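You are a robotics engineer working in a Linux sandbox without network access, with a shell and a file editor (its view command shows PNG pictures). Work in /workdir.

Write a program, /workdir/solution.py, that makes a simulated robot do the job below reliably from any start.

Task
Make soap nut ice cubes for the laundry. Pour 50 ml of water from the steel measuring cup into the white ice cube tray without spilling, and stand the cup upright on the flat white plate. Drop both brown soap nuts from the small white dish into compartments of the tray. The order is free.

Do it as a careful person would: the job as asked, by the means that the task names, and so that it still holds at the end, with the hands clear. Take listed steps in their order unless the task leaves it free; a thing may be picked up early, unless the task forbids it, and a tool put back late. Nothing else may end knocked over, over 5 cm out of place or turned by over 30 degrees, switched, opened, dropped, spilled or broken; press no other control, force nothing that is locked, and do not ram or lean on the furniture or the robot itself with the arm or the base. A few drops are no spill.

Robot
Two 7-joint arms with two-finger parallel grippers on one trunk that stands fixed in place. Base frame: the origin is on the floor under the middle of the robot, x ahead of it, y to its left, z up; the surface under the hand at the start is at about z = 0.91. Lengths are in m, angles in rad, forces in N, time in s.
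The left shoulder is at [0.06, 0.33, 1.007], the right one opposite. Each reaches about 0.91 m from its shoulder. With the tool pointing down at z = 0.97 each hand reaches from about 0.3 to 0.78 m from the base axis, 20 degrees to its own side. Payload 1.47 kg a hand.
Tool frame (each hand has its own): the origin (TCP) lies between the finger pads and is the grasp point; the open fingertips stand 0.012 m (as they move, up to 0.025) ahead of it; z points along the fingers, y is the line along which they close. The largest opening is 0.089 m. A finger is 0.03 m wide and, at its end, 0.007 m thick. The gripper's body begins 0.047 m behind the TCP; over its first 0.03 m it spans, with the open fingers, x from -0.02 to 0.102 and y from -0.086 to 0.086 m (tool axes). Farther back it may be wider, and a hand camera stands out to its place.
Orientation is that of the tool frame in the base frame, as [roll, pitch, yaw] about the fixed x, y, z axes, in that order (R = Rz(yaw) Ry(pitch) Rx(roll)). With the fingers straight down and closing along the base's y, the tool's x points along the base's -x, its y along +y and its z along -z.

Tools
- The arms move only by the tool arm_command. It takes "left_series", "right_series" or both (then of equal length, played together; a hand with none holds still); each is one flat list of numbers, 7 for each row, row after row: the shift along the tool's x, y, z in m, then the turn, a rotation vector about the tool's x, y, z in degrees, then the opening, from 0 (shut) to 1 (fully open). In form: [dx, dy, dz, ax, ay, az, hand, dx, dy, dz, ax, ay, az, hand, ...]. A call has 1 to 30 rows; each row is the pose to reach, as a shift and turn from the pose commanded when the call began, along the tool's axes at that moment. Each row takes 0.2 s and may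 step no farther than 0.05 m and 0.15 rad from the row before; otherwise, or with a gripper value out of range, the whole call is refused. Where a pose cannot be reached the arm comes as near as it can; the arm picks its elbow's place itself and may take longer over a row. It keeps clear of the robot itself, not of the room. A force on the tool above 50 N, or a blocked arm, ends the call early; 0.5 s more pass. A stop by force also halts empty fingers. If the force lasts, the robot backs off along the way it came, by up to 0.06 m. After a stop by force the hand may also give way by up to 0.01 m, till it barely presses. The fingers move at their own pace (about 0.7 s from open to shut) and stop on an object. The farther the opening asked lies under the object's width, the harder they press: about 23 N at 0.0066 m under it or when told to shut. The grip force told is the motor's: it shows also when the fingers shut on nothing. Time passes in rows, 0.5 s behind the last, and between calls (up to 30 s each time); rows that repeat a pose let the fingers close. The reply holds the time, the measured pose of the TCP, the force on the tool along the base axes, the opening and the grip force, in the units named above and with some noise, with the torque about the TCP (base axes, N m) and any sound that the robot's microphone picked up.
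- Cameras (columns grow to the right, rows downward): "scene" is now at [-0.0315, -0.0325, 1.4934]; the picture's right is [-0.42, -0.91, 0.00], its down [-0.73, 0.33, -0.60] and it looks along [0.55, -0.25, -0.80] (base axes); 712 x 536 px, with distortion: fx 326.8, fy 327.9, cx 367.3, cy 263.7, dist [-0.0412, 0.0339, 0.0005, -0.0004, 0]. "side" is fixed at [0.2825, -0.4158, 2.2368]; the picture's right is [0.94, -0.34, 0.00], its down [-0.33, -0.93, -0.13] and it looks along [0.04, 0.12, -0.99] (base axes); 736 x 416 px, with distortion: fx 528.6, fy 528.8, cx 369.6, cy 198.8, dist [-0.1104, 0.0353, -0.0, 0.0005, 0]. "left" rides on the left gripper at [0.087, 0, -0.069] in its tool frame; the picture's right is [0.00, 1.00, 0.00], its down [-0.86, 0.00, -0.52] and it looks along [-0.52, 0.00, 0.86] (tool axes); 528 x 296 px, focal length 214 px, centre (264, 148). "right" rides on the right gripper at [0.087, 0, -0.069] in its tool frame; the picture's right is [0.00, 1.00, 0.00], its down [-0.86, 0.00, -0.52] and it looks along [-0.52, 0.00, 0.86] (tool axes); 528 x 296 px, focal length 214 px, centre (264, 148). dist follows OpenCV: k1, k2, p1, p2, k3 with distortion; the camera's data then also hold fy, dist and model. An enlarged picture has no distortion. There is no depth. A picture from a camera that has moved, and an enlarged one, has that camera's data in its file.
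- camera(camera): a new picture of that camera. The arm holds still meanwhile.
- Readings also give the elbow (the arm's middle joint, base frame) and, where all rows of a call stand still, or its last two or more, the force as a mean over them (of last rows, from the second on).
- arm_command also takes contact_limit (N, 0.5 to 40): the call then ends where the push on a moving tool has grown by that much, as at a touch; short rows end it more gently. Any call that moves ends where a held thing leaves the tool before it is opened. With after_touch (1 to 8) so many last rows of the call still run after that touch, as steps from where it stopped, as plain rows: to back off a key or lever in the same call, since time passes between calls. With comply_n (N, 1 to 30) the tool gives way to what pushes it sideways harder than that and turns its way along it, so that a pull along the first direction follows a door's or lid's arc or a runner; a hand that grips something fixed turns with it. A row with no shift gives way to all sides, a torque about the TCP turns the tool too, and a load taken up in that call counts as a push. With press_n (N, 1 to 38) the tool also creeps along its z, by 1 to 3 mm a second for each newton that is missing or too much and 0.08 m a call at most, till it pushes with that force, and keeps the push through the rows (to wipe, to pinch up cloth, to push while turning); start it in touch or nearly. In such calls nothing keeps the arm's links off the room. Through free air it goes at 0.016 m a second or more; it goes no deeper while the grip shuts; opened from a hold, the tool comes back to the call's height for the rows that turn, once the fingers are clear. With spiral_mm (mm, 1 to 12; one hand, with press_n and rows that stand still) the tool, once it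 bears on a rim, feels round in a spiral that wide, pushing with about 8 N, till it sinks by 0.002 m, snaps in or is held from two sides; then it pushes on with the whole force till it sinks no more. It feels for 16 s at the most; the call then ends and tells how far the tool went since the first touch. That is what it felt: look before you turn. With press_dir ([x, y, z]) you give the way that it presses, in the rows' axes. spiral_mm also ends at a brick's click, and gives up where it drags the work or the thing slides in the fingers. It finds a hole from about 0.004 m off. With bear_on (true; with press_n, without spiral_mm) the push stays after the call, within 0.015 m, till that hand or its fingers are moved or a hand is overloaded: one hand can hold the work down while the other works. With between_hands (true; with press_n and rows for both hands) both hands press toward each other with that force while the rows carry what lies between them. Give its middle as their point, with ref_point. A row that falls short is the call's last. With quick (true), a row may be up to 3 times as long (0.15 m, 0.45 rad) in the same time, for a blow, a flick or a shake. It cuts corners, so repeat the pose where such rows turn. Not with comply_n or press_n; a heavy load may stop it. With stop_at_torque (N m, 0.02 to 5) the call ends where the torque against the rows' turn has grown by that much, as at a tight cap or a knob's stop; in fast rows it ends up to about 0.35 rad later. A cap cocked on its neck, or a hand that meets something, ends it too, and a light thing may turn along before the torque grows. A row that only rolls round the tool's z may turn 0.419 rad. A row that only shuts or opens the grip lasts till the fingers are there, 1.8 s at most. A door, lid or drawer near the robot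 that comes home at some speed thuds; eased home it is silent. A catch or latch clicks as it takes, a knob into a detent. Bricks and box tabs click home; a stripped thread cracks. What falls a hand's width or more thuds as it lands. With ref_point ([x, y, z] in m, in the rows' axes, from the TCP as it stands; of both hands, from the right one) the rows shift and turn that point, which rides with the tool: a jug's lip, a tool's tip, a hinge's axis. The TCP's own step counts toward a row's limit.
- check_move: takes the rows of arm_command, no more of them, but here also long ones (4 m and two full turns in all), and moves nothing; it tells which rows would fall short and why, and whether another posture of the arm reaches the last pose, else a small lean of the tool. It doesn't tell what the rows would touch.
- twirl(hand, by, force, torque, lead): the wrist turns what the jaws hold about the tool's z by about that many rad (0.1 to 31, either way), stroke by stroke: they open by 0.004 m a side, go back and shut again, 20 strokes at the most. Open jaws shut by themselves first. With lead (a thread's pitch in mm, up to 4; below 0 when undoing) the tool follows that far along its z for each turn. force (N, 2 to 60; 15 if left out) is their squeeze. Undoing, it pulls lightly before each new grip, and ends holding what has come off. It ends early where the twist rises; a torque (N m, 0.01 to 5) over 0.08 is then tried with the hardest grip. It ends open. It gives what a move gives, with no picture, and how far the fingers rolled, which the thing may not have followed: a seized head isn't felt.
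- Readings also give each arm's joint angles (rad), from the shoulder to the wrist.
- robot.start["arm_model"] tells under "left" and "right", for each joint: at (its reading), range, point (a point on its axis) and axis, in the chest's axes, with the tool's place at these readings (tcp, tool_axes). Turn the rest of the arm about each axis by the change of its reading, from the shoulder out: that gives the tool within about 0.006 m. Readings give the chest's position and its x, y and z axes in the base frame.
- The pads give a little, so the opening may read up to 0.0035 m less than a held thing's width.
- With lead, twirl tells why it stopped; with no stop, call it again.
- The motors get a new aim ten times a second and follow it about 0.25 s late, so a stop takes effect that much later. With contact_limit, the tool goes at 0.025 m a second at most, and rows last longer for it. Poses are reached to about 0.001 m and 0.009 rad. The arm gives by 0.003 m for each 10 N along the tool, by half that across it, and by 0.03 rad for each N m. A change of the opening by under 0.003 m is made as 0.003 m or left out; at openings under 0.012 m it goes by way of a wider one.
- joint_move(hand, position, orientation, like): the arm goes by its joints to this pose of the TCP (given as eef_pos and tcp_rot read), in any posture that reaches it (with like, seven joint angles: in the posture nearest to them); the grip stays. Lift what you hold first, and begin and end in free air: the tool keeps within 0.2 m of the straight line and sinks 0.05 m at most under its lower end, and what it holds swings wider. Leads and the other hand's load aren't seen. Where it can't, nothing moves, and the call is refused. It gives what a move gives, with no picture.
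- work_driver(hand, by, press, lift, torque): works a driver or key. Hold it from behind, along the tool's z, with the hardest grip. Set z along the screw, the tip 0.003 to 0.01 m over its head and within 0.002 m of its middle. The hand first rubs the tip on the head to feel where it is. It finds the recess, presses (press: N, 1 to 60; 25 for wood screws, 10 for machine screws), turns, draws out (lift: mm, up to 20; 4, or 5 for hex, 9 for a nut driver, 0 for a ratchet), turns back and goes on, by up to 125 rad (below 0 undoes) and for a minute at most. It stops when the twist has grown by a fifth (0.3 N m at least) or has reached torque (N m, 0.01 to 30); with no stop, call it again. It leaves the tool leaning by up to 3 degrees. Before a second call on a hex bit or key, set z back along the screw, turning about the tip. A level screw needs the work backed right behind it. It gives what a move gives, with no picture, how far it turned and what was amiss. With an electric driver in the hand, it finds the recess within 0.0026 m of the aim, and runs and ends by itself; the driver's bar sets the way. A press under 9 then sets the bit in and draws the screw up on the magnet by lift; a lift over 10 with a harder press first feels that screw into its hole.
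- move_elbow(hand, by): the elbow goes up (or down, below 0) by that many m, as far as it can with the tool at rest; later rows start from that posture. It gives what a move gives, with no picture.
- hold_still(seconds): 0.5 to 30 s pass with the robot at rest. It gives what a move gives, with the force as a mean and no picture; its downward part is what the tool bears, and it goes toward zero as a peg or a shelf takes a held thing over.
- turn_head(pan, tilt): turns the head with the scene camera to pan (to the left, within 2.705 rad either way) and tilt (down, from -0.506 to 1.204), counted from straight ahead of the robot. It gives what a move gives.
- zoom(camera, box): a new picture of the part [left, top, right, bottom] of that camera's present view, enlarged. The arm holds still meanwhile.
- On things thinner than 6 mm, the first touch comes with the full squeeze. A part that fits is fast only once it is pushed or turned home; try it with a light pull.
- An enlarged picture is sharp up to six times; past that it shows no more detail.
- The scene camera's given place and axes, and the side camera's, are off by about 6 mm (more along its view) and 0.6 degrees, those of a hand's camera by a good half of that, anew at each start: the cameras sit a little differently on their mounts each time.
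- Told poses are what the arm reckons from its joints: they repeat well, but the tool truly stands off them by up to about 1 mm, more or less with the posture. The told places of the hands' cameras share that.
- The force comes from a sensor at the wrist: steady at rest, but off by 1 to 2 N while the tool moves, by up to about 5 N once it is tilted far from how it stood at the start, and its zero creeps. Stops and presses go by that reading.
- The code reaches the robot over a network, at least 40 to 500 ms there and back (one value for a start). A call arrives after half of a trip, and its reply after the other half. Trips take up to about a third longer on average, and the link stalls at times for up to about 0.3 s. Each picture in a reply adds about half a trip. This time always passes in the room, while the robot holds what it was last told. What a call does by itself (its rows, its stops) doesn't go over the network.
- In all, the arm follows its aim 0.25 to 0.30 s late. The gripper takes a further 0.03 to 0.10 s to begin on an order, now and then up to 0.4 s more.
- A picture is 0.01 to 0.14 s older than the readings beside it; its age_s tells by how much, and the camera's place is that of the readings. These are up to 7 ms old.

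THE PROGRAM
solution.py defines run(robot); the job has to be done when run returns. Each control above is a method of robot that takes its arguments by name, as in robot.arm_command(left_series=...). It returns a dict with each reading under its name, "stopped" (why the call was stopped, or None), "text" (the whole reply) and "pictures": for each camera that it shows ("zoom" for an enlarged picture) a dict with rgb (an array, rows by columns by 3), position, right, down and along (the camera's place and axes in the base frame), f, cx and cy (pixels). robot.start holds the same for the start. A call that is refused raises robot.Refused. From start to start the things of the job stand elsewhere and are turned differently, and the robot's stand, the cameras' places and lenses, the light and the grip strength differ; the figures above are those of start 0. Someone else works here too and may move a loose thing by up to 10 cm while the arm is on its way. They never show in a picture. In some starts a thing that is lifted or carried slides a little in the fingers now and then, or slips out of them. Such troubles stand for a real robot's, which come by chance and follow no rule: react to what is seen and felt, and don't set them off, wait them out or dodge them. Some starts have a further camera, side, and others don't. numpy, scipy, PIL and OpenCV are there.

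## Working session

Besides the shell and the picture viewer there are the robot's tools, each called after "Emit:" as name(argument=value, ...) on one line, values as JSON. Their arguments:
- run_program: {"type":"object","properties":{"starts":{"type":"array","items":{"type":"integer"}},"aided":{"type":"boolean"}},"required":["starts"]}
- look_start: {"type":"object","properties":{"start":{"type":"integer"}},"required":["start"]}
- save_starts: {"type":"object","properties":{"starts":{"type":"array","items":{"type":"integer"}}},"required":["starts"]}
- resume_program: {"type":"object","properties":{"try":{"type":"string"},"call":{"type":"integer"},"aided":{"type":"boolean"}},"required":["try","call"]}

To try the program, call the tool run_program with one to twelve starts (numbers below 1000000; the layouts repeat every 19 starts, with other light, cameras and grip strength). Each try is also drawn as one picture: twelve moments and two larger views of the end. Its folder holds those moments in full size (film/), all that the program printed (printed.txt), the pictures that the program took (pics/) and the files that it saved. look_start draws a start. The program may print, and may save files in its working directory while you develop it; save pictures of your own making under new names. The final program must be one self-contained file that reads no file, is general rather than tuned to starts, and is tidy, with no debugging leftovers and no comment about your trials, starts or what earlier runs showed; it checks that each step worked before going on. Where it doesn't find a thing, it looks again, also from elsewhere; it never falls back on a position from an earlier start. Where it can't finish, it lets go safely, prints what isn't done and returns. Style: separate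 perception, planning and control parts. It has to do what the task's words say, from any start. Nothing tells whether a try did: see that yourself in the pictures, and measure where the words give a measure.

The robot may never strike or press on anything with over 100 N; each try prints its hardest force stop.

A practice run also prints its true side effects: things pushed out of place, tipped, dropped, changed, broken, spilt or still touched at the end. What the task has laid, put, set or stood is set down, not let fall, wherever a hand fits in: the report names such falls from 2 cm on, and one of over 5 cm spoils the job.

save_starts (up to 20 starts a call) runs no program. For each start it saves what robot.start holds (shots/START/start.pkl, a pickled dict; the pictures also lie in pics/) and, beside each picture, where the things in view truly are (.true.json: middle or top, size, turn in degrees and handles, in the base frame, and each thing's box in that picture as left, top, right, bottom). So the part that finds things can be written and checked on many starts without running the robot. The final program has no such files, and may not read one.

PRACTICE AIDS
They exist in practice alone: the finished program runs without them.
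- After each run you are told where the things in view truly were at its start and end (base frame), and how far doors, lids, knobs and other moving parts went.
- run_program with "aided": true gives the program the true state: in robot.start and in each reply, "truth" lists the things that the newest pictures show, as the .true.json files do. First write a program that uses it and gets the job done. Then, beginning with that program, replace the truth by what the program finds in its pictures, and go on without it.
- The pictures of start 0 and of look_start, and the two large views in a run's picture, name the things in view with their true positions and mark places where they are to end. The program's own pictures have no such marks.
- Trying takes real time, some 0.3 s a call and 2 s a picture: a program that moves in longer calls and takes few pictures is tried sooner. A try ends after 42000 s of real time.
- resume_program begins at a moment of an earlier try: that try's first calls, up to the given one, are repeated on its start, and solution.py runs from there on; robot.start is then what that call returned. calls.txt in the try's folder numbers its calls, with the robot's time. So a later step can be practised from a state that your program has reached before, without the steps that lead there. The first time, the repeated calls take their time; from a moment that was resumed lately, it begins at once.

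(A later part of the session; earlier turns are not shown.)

```bash
cd /workdir && sed -n 1,600p solution.py
```

```text
"""Soap nut ice cubes: two nuts and 50 ml of water into the tray, the cup onto the plate.

Three parts: perception (pictures of the right hand's camera), planning (a model of
the arm and of the room) and control (the steps of the job, each of them checked).
Lengths are in m, angles in rad and volumes in ml, all in the robot's base frame.
"""
from collections import Counter
from contextlib import suppress
from copy import copy
from dataclasses import dataclass, replace
from functools import cached_property
from itertools import combinations, product

import cv2
import numpy as np
from scipy import ndimage, optimize
from scipy.spatial.transform import Rotation

# The things of the job.
COUNTER_Z = 0.91
CUP_RADIUS, CUP_HEIGHT = 0.0397, 0.0517
CUP_WALL_RADIUS, CUP_FLOOR_RADIUS, CUP_DEPTH = 0.036, 0.0353, 0.05
CUP_INNER_RADIUS = 0.0346                 # of a cylinder that holds as much as the cup
HANDLE_REACH, HANDLE_WIDTH = 0.126, 0.019
TRAY_SIZE, TRAY_TOP = np.array([0.27, 0.105]), COUNTER_Z + 0.032
CELL_PITCH, CELL_SIZE = np.array([0.035, 0.0445]), np.array([0.028, 0.0375])
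PLATE_RADIUS, PLATE_TOP, PLATE_FLOOR = 0.099, COUNTER_Z + 0.02, COUNTER_Z + 0.006
DISH_RADIUS, DISH_TOP, DISH_FLOOR = 0.073, COUNTER_Z + 0.03, COUNTER_Z + 0.005
NUT_RADIUS, NUT_COUNT = 0.009, 2
WATER_WANTED = 50.0
WORK_AREA = (0.2, -0.75), (0.8, 0.2)      # corners of the part of the counter that the right hand reaches

# The hand and its camera (tool axes).
FULL_OPENING = 0.089
CAMERA_AT = np.array([0.087, 0.0, -0.069])
CAMERA_ALONG = np.array([-0.516, 0.0, 0.857])

UP = np.array([0.0, 0.0, 1.0])


class Failure(Exception):
    """A step could not be done."""


def heading(angle):
    """Level unit vector(s) at this angle from the base's x."""
    angle = np.asarray(angle, float)
    return np.stack([np.cos(angle), np.sin(angle), 0 * angle], -1)


def bearing(vector):
    return float(np.arctan2(vector[1], vector[0]))


def wrap(angle):
    return (angle + np.pi) % (2 * np.pi) - np.pi


def unit(vectors):
    return vectors / np.linalg.norm(vectors, axis=-1, keepdims=True)


def turn(vector):
    return Rotation.from_rotvec(vector).as_matrix()


def rotation_vector(matrix):
    return Rotation.from_matrix(matrix).as_rotvec()


def nearest_rotation(matrix):
    return Rotation.from_matrix(matrix).as_matrix()


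def at_height(point, z):
    return np.array([point[0], point[1], z])


def level_distance(a, b):
    return np.linalg.norm(np.asarray(a)[..., :2] - np.asarray(b)[..., :2], axis=-1)


@dataclass(frozen=True)
class Pose:
    """A place p and an orientation R."""
    p: np.ndarray
    R: np.ndarray

    def __mul__(self, other):
        return Pose(self.p + self.R @ other.p, self.R @ other.R)

    def inverse(self):
        return Pose(-self.R.T @ self.p, self.R.T)

    def apply(self, points):
        return np.asarray(points) @ self.R.T + self.p

    def shifted(self, shift):
        return Pose(self.p + shift, self.R)

    def angle_to(self, other):
        return np.linalg.norm(rotation_vector(self.R.T @ other.R))

    @property
    def yaw(self):
        return bearing(self.R[:, 0])


def upright(point, yaw=0.0):
    """The pose of a thing that stands level, with its x along yaw."""
    return Pose(np.asarray(point, float), turn(UP * yaw))


# ------------------------------------------------------------------------------------------
# Perception
# ------------------------------------------------------------------------------------------

NUT_GRID = 0.001


class View:
    """A picture of the hand's camera, and where it was taken from.

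    mount is the camera's true pose in the frame that the robot tells; each group of
    points in blockers (base frame) is a convex body that hides what lies behind it."""

    def __init__(self, picture, mount, blockers=()):
        self.rgb = picture["rgb"].astype(np.float32)
        self.focal, self.centre = picture["f"], np.array([picture["cx"], picture["cy"]]) - 0.5
        axes = np.column_stack([picture["right"], picture["down"], picture["along"]])
        self.told = Pose(np.array(picture["position"]), nearest_rotation(axes))
        self.camera = self.told * mount
        grey = self.rgb.mean(2)
        self.shade = np.log(grey + 0.1 * np.percentile(grey, 95) + 1)
        self.free = np.zeros(grey.shape, np.uint8)
        self.free[2:-2, 2:-2] = 1
        for body in blockers:
            cv2.fillConvexPoly(self.free, cv2.convexHull(self.project(body).round().astype(np.int32)), 0)

    def within(self, frame):
        """The same view, for points that are given in this frame."""
        view = copy(self)
        view.camera = frame.inverse() * self.camera
        return view

    def project(self, points):
        local = self.camera.inverse().apply(points)
        return self.centre + self.focal * local[..., :2] / np.maximum(local[..., 2:], 1e-3)

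    def sample(self, image, points, smooth=cv2.INTER_CUBIC):
        """The image's values at a two-dimensional array of points."""
        pixels = self.project(points).astype(np.float32)
        return cv2.remap(image, pixels[..., 0], pixels[..., 1], smooth, borderMode=cv2.BORDER_REPLICATE)

    def sees(self, points):
        return self.sample(self.free, points, cv2.INTER_NEAREST) > 0


def meet_plane(eye, through, z):
    """Where the rays from eye through these points reach the height z."""
    return eye + (through - eye) * ((z - eye[2]) / (through[..., 2:] - eye[2]))


def grid(low, high, z, step):
    """Level grid of points; its rows go along x and its columns along y."""
    x, y = np.meshgrid(np.arange(low[0], high[0], step), np.arange(low[1], high[1], step), indexing="ij")
    return np.stack([x, y, np.full_like(x, z)], -1)


def around(point, reach):
    return point[:2] - reach, point[:2] + reach


def grid_around(point, reach, z, step):
    return grid(*around(point, reach), z, step)


def small_pose(numbers):
    return Pose(np.asarray(numbers[:3]), turn(numbers[3:]))


def shows_counter(view, points):
    """Which points of a grid the view shows in the counter's red-brown."""
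    white = view.rgb[view.shade >= np.percentile(view.shade, 90)].mean(0)
    red, green, _ = np.moveaxis(cv2.GaussianBlur(view.sample(view.rgb, points) / white, (0, 0), 2.0), -1, 0)
    return view.sees(points) & (red > 1.18 * green)


def counter_matches(first, second):
    """Pairs of points at which two views put the same patch of the counter's grain."""
    half, slack, points = 14, 14, grid(*WORK_AREA, COUNTER_Z, 0.0015)
    shades = [view.sample(view.shade, points) for view in (first, second)]
    grains = [cv2.GaussianBlur(shade, (0, 0), 1.0) - cv2.GaussianBlur(shade, (0, 0), 5.0) for shade in shades]
    usable = shows_counter(first, points) & shows_counter(second, points)
    usable = ndimage.minimum_filter(usable, 2 * half + 5)
    pairs, edge = [], half + slack
    for i in range(edge, points.shape[0] - edge, 10):
        for j in range(edge, points.shape[1] - edge, 10):
            if not usable[i, j]:
                continue
            score = cv2.matchTemplate(grains[1][i - edge:i + edge + 1, j - edge:j + edge + 1],
                                      grains[0][i - half:i + half + 1, j - half:j + half + 1],
                                      cv2.TM_CCOEFF_NORMED)
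            a, b = np.unravel_index(score.argmax(), score.shape)
            if score[a, b] > 0.5 and 0 < min(a, b) and max(a, b) < 2 * slack:
                shift = [a + peak_offset(score[a - 1:a + 2, b]), b + peak_offset(score[a, b - 1:b + 2])]
                pairs.append([points[i, j], points[i, j] + np.r_[np.subtract(shift, slack) * 0.0015, 0]])
    return np.reshape(pairs, (-1, 2, 3))


def peak_offset(three):
    return 0.5 * (three[0] - three[2]) / min(three[0] - 2 * three[1] + three[2], -1e-9)


def calibrate(views):
    """Find the camera's mount by which the views agree on the counter; the views take it on.

    Returns the mount and the number of patches that it brings together."""
    numbers, agreeing = np.zeros(6), 0
    for tolerance in (0.003, 0.0007):
        sights = []
        for first, second in combinations(views, 2):
            pairs = counter_matches(first, second)
            sights.append([(view.told, view.camera.inverse().apply(pairs[:, k]))
                           for k, view in enumerate((first, second))])

        def gaps(numbers):
            def place(told, local):
                camera = told * small_pose(numbers)
                return meet_plane(camera.p, camera.apply(local), COUNTER_Z)[:, :2]
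            return np.vstack([place(*a) - place(*b) for a, b in sights])

        def misfit(numbers):
            return np.r_[gaps(numbers).ravel(), numbers * np.repeat([0.05, 0.03], 3)]

        numbers = optimize.least_squares(misfit, numbers, loss="cauchy", f_scale=tolerance).x
        agreeing = int((np.linalg.norm(gaps(numbers), axis=1) < 0.0012).sum())
        for view in views:
            view.camera = view.told * small_pose(numbers)
    return small_pose(numbers), agreeing


def find_wall(views):
    """The y at which the dark counter ends at the light wall on the right, or None."""
    points = grid((0.33, -0.9), (0.6, -0.42), COUNTER_Z, 0.002)
    rise, seen = 0.0, 0.0
    for view in views:
        sees = ndimage.minimum_filter(view.sees(points), 9)
        slope = ndimage.gaussian_filter1d(view.sample(view.shade, points), 1.5, axis=1, order=1)
        rise, seen = rise + (np.tanh(-slope / 0.06) * sees).sum(0), seen + sees.sum(0)
    score = rise / np.maximum(seen, points.shape[0])
    peaks = np.flatnonzero((score == ndimage.maximum_filter1d(score, 9)) & (score > 0.5))
    return float(points[0, peaks[-1], 1]) if len(peaks) else None


def find_front(views):
    """The x of the counter's front edge, or None."""
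    points = grid((0.1, -0.5), (0.5, 0.1), COUNTER_Z, 0.002)
    counter = sum(shows_counter(view, points).sum(1) for view in views)
    seen = sum(view.sees(points).sum(1) for view in views)
    share = ndimage.minimum_filter1d(counter / np.maximum(seen, 1), 11)
    return float(points[(share > 0.1).argmax(), 0, 0]) - 0.01 if share.max() > 0.5 else None


@dataclass(frozen=True)
class Outline:
    """The edges of a thing's top, in its own frame: points, and normals from light to dark.

    Of a shiny thing's edge, either side may be the lighter."""
    name: str
    top: float
    points: np.ndarray
    normals: np.ndarray
    yaws: tuple = (0.0,)
    shiny: bool = False


def ring(radius, count=120):
    normals = heading(np.linspace(0, 2 * np.pi, count, endpoint=False))
    return radius * normals, normals


def frame(middle, size, corner, spacing):
    """Points and outward normals along the sides of a rectangle, without its corners."""
    points, normals = [], []
    for across, along in ((0, 1), (1, 0)):
        half = size[along] / 2 - corner
        for side, offset in product((-1, 1), np.linspace(-half, half, int(2 * half / spacing) + 1)):
            normals.append(side * np.eye(3)[across])
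            points.append(middle + normals[-1] * size[across] / 2 + np.eye(3)[along] * offset)
    return np.array(points), np.array(normals)


CELLS = np.array([[(i - 3) * CELL_PITCH[0], (j - 0.5) * CELL_PITCH[1], 0.0]
                  for i in range(7) for j in range(2)])


def tray_edges():
    border = frame(np.zeros(3), TRAY_SIZE, 0.012, 0.003)
    cells = [frame(cell, CELL_SIZE, 0.005, 0.008) for cell in CELLS]
    return (np.vstack([border[0]] + [points for points, _ in cells]),
            np.vstack([border[1]] + [-normals for _, normals in cells]))


TRAY = Outline("tray", TRAY_TOP, *tray_edges(), yaws=tuple(np.radians(np.arange(0, 180, 2))))
PLATE = Outline("plate", PLATE_TOP, *ring(PLATE_RADIUS))
DISH = Outline("dish", DISH_TOP, *ring(DISH_RADIUS))
CUP = Outline("cup", COUNTER_Z + CUP_HEIGHT, *ring(CUP_RADIUS), shiny=True)


def edge_field(views, points, either_way, faint=0.03):
    """Sum over the views of the direction from light to dark (complex), and how many see each point.

    With either_way the angles are doubled, so that opposite directions count alike."""
    field, seen = 0.0, 0.0
    for view in views:
        shade = view.sample(view.shade, points)
        fall = -(ndimage.gaussian_filter(shade, 1.0, order=(1, 0))
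                 + 1j * ndimage.gaussian_filter(shade, 1.0, order=(0, 1)))
        direction = fall / np.hypot(np.abs(fall), faint)
        sees = ndimage.minimum_filter(view.sees(points), 5)
        field, seen = field + sees * (direction ** 2 if either_way else direction), seen + sees
    return field, seen


def search(outline, views, area, rise=0.0, step=0.002):
    """The pose within area at which the views show the outline best, and a score up to 1.

    rise is the height over the counter of what the thing stands on."""
    size = int(np.linalg.norm(outline.points, axis=1).max() / step) + 2
    points = grid(np.subtract(area[0], size * step), np.add(area[1], size * step), outline.top + rise, step)
    field, seen = edge_field(views, points, outline.shiny)
    layers = np.dstack([field.real, field.imag]).astype(np.float32)
    best = (None, 0.0)
    for yaw in outline.yaws:
        R = turn(UP * yaw)
        i, j = (np.round(outline.points @ R.T / step).astype(int) + size).T[:2]
        normals = ((outline.normals @ R.T) @ [1, 1j, 0]) ** (2 if outline.shiny else 1)
        template = np.zeros((2 * size + 1, 2 * size + 1, 3), np.float32)
        np.add.at(template, (i, j), np.column_stack([normals.real, normals.imag, np.ones(len(i))]))
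        count = cv2.matchTemplate(seen.astype(np.float32), template[..., 2], cv2.TM_CCORR)
        least = 0.4 * len(i) * min(len(views), 3)
        score = cv2.matchTemplate(layers, template[..., :2], cv2.TM_CCORR) / np.maximum(count, least)
        a, b = np.unravel_index(score.argmax(), score.shape)
        if score[a, b] > best[1]:
            best = upright(points[a + size, b + size], yaw), float(score[a, b])
    return best


def fit(outline, view, pose, reach):
    """Shift and turn pose till the outline lies on the view's edges, looking this far for them."""
    pixel = np.linalg.norm(pose.p - view.camera.p) / view.focal
    step, width = pixel / 3, 0.8 * pixel
    offsets = np.arange(-reach - 3 * width, reach + 3 * width, step)
    lanes = pose.apply(outline.points[:, None] + outline.normals[:, None] * offsets[:, None])
    fall = -ndimage.gaussian_filter1d(view.sample(view.shade, lanes), width / step, axis=1, order=1)
    peak = np.where(np.abs(offsets) <= reach, fall, -np.inf).argmax(1)
    seen = view.sees(lanes)[:, np.abs(offsets) <= 0.002].all(1)
    found = lanes[np.arange(len(lanes)), peak][seen]
    if seen.mean() < 0.2:
        return pose

    def moved(numbers):
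        return pose * upright([*numbers[:2], 0.0], numbers[2] if len(outline.yaws) > 1 else 0.0)

    def misfit(numbers):
        return ((moved(numbers).inverse().apply(found) - outline.points[seen]) * outline.normals[seen]).sum(1)

    return moved(optimize.least_squares(misfit, np.zeros(3), loss="cauchy", f_scale=width / 2).x)


def find_white(outline, views, last=None):
    """The pose of the tray, the dish or the plate, or None. last is where it was seen before."""
    pose, score = search(outline, views, WORK_AREA if last is None else around(last.p, 0.12))
    if last is not None:
        unmoved, unmoved_score = search(replace(outline, yaws=(last.yaw,)), views, around(last.p, 0.006))
        if unmoved_score > score - 0.05:
            pose, score = unmoved, unmoved_score
    if score < 0.6:
        return None
    if len(views) == 1:
        for reach in (0.004, 0.002):
            pose = fit(outline, views[0], pose, reach)
    return pose


def find_cup(views, area):
    """Roughly where the rim of an upright cup is, on the counter or on something flat, or None."""
    best, best_score = None, 0.35
    for floor in (COUNTER_Z, PLATE_FLOOR, PLATE_TOP, TRAY_TOP):
        pose, score = search(CUP, views, area, floor - COUNTER_Z)
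        score -= 2 * (floor - COUNTER_Z)
        if score > best_score:
            best, best_score = pose.p, score
    return best


def rim_scores(view, rims, blur):
    """How clearly an enlarged picture shows an upright cup's rim at each of rims, from 0 to about 1.

    The rim has two circles of edges, its outline and the step inside it, with none next to them."""
    fall = (ndimage.gaussian_filter(view.shade, 0.8, order=(0, 1))
            + 1j * ndimage.gaussian_filter(view.shade, 0.8, order=(1, 0)))
    field = view.free * (fall / np.hypot(np.abs(fall), 0.02)) ** 2
    layers = cv2.GaussianBlur(np.dstack([field.real, field.imag]).astype(np.float32), (0, 0), blur)
    middle, circle = rims.mean(0), ring(1.0, 90)[0]
    outline = view.project(middle + CUP_RADIUS * circle) @ [1, 1j]
    normals = -np.exp(2j * np.angle(np.roll(outline, -1) - np.roll(outline, 1)))
    scores = 0.0
    for radius, depth, weight in ((0.04, 0.0, 1.0), (0.0412, 0.0, -0.7),
                                  (0.0377, 0.0029, 1.0), (0.0365, 0.0029, -0.7)):
        edge = radius * circle - depth * UP
        through = meet_plane(view.camera.p, middle + edge, middle[2])
        shown = (depth == 0) | (level_distance(through, middle) < CUP_RADIUS - 0.0007)
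        values = view.sample(layers, rims[:, None] + edge[shown], cv2.INTER_LINEAR)
        scores += weight * (values[..., 0] @ normals.real[shown] + values[..., 1] @ normals.imag[shown])
    return scores / len(circle)


def lattice(*spans):
    """All combinations of the values from low to high, for each (low, high, step) of spans."""
    return np.array(list(product(*(np.arange(low, high + step / 2, step) for low, high, step in spans))))


def measure_rim(view, rough):
    """The middle of the rim of a standing cup in an enlarged picture, or None."""
    rim, ray = rough, rough - view.camera.p
    axes = np.array([[1, 0, 0], [0, 1, 0], 1.5 * ray / ray[2]])
    for reach, step, blur in ((0.007, 0.0005, 1.5), (0.001, 0.0001, 1.0)):
        rims = rim + lattice(*[(-reach, reach, step)] * 2, (-reach, reach, 2 * step)) @ axes
        scores = rim_scores(view, rims, blur)
        rim = rims[scores.argmax()]
    return rim if scores.max() > 0.6 else None


def slide_in_fingers(view, cup):
    """The pose of the held cup, shifted in its own x and z till its rim fits the picture, or None.

    The water's edge looks like a rim that has slid far down, so a long slide needs a higher score."""
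    local = view.within(cup)
    for forth, down, step, enough in ((0.003, 0.004, 0.0005, 0.45), (0.009, 0.04, 0.001, 0.3)):
        slides = lattice((-forth, forth, 0.0003), (-0.0012, 0.0012, 0.0006), (-down, 0.004, step))
        scores = rim_scores(local, slides, 1.0) + 4 * np.minimum(slides[:, 2], 0)
        if scores.max() > enough:
            return cup * upright(slides[scores.argmax()])
    return None


def swivel_in_fingers(view, cup, water):
    """The pose of the held cup, swung about the line between the pads till its floor fits the picture.

    It goes by the crease round the back of the floor, which seems higher where water covers it."""
    angles = np.radians(np.arange(-16, 6, 0.125))
    crease = CUP_FLOOR_RADIUS * heading(np.radians(np.arange(110, 251))) - CUP_DEPTH * UP
    points = np.array([cup.apply(crease @ turn([0.0, angle, 0.0]).T) for angle in angles])
    height = 1e-6 * water / (np.pi * CUP_INNER_RADIUS ** 2)
    surface = cup.apply([(height - CUP_DEPTH) * UP, [CUP_INNER_RADIUS, 0, 0]])[:, 2].min()
    points[..., 2] += 0.25 * np.maximum(surface - points[..., 2], 0)
    pixel = max(view.focal / 388, 0.8)
    detail = np.abs(cv2.GaussianBlur(view.shade, (0, 0), 0.7 * pixel)
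                    - cv2.GaussianBlur(view.shade, (0, 0), 1.8 * pixel))
    score = view.sample(detail / (detail + 0.02), points, cv2.INTER_LINEAR).mean(1)
    score = ndimage.gaussian_filter1d(score, 3)
    score -= np.percentile(score, 25)
    peaks = (score == ndimage.maximum_filter1d(score, 11)) & (score > 0.55 * score.max())
    return cup * Pose(np.zeros(3), turn([0.0, angles[peaks.argmax()], 0.0]))


def find_held_cup(view, expected, water):
    """The pose of the cup in the fingers, with about this many ml in it, or None."""
    cup = expected
    for _ in range(2):
        cup = slide_in_fingers(view, cup)
        if cup is None:
            return None
        cup = swivel_in_fingers(view, cup, water)
    return cup


def find_handle(views, rim):
    """The direction of the handle of the cup with this rim, and its lead over any other direction."""
    points = grid_around(rim, HANDLE_REACH + 0.01, rim[2], 0.001)
    field, seen = edge_field(views, points, either_way=True, faint=0.012)
    yaws = np.radians(np.arange(360))
    middle = rim + heading(yaws)[:, None] * np.arange(0.046, HANDLE_REACH - 0.012, 0.001)[:, None]
    sides = []
    for side in (-1, 1):
        edge = middle + heading(yaws + side * np.pi / 2)[:, None] * HANDLE_WIDTH / 2
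        i, j, _ = np.moveaxis(np.round((edge - points[0, 0]) / 0.001).astype(int), -1, 0)
        agreement = (field[i, j] * -np.exp(-2j * yaws)[:, None]).real
        sides.append(agreement.sum(1) / np.maximum(seen[i, j].sum(1), 0.6 * i.shape[1]))
    score = np.min(sides, axis=0)
    best = yaws[score.argmax()]
    return float(wrap(best)), float(score.max() - score[np.abs(wrap(yaws - best)) > 0.4].max())


def water_in(view, rim):
    """The ml in an upright cup, from the line on its far wall below which the wall looks blue.

    That line lies 0.8 mm under the surface. Returns None if no such line stands out."""
    depths = np.arange(0.008, CUP_DEPTH + 0.003, 0.0001)
    around = bearing(rim - view.camera.p) + np.linspace(-1.2, 1.2, 120)
    wall = rim + heading(around) * CUP_WALL_RADIUS - depths[:, None, None] * UP
    red, green, blue = np.moveaxis(view.sample(view.rgb, wall).clip(0, 255) + 10, -1, 0)
    step = ndimage.gaussian_filter1d(np.log((green + blue) / (2 * red)), 5, axis=0, order=1,
                                     mode="nearest").mean(1)
    line_at = step.argmax()
    elsewhere = step[np.abs(depths - depths[line_at]) > 0.002].max()
    if step[line_at] < 1.4 * elsewhere:
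        return None
    return 1e6 * np.pi * CUP_INNER_RADIUS ** 2 * (CUP_DEPTH - depths[line_at] + 0.0008)


def nuts_on_white(view, points, inside):
    """The middles of the nuts in a grid of points, of which inside marks those over a white thing."""
    usable = inside & view.sees(points)
    if not usable.any():
        return []
    red, _, blue = np.moveaxis(view.sample(view.rgb, points), -1, 0)
    red, blue = red / np.percentile(red[usable], 70), blue / np.percentile(blue[usable], 70)
    brown = usable & (blue < 0.62 * red)
    mask = ndimage.binary_fill_holes(brown | (usable & (blue < 0.22)))
    labels, count = ndimage.label(ndimage.binary_opening(mask, iterations=2))
    nuts = []
    for part in (labels == k for k in range(1, count + 1)):
        spot = points[part]
        middle, area, brown_area = spot.mean(0), len(spot) * NUT_GRID ** 2, brown[part].sum() * NUT_GRID ** 2
        if brown_area < 0.3e-4 or not 0.6e-4 < area < 9e-4:
            continue
        if area < 4e-4 or brown_area < 3.3e-4:   # a shadow adds to the area, but isn't brown
            nuts.append(middle)
        else:   # two nuts that touch
            side = (spot - middle) @ np.linalg.svd(spot - middle, full_matrices=False)[2][0] > 0
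            nuts += [spot[side].mean(0), spot[~side].mean(0)]
    return nuts


def nuts_in_round(view, thing, radius, floor):
    """The nuts in the dish or on the plate."""
    points = grid_around(thing.p, radius, floor + NUT_RADIUS, NUT_GRID)
    return nuts_on_white(view, points, level_distance(meet_plane(view.camera.p, points, thing.p[2]), thing.p)
                         < radius - 0.005)


def nuts_at_tray(view, tray):
    """The number of the cell of each nut that is in one, and the nuts that lie on top of the tray."""
    points = grid_around(tray.p, TRAY_SIZE[0] / 2, COUNTER_Z + 0.003 + NUT_RADIUS, NUT_GRID)
    on_top = tray.inverse().apply(meet_plane(view.camera.p, points, TRAY_TOP))
    cells, filled, loose = tray.apply(CELLS), [], []
    for nut in nuts_on_white(view, points, (np.abs(on_top[..., :2]) < TRAY_SIZE / 2 - 0.003).all(-1)):
        cell = int(level_distance(cells, nut).argmin())
        if (np.abs((nut - cells[cell]) @ tray.R)[:2] < CELL_SIZE / 2 - 0.001).all():
            filled.append(cell)
        else:
            loose.append(meet_plane(view.camera.p, nut, TRAY_TOP + NUT_RADIUS))
    return filled, loose


def new_spot(earlier, later, possible):
    """Where a thing of a nut's size has turned up on the counter between like pictures, or None.

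    possible tells of points whether it could lie there."""
    points = grid(*WORK_AREA, COUNTER_Z + NUT_RADIUS, 0.002)
    change, seen = 0.0, 0.0
    for first, second in zip(earlier, later):
        sees = ndimage.minimum_filter(first.sees(points) & second.sees(points), 5)
        before, after = (np.log(view.sample(view.rgb, points).clip(0, 255) + 12) for view in (first, second))
        difference = cv2.GaussianBlur(after - before, (0, 0), 0.8)
        difference -= np.median(difference[sees], axis=0)
        change, seen = change + sees * np.minimum(np.abs(difference).mean(-1), 0.3), seen + sees
    change = change / np.maximum(seen, 2)
    score = cv2.GaussianBlur(change, (0, 0), 3.0) - 1.5 * cv2.GaussianBlur(change, (0, 0), 9.0)
    score *= possible(points.reshape(-1, 3)).reshape(score.shape)
    return points[np.unravel_index(score.argmax(), score.shape)] if score.max() > 0.033 else None


# ------------------------------------------------------------------------------------------
# Planning
# ------------------------------------------------------------------------------------------

PLAN_MARGIN, MOVE_MARGIN = 0.007, 0.003   # clearance asked when planning ahead, and when moving
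JOINT_MARGIN = 0.12
STAGING_Z = COUNTER_Z + 0.19              # joint moves are made at this height or above
CUP_LEAN, CUP_GRASP_DEPTH = np.radians(30), 0.014
NUT_OPENING, HANDLE_OPENING = 0.038, 0.036
LOW_LIFT = 0.012                          # the cup travels this high while the counter is free
CARRY_Z = TRAY_TOP + 0.012                # what is carried over the tray has its bottom here
POUR_CLEARANCE, LIP_SETBACK = 0.004, 0.028
SLANTS = np.radians([20, 35, 95])         # limits for a pour's angle off square to the tray, the best first
FACET = 2 * np.pi / 14                    # the rim's flat faces, on which the pads hold best


def tool_rotation(yaw, lean=0.0):
    """Fingers down with the tool's x along yaw, then swung toward that x by lean."""
    x = heading(yaw)
    return np.column_stack([x, np.cross(-UP, x), -UP]) @ turn([0.0, lean, 0.0])


def line(start, goal, step=0.04, swing=0.13):
    """Poses along the straight way from start (left out) to goal."""
```

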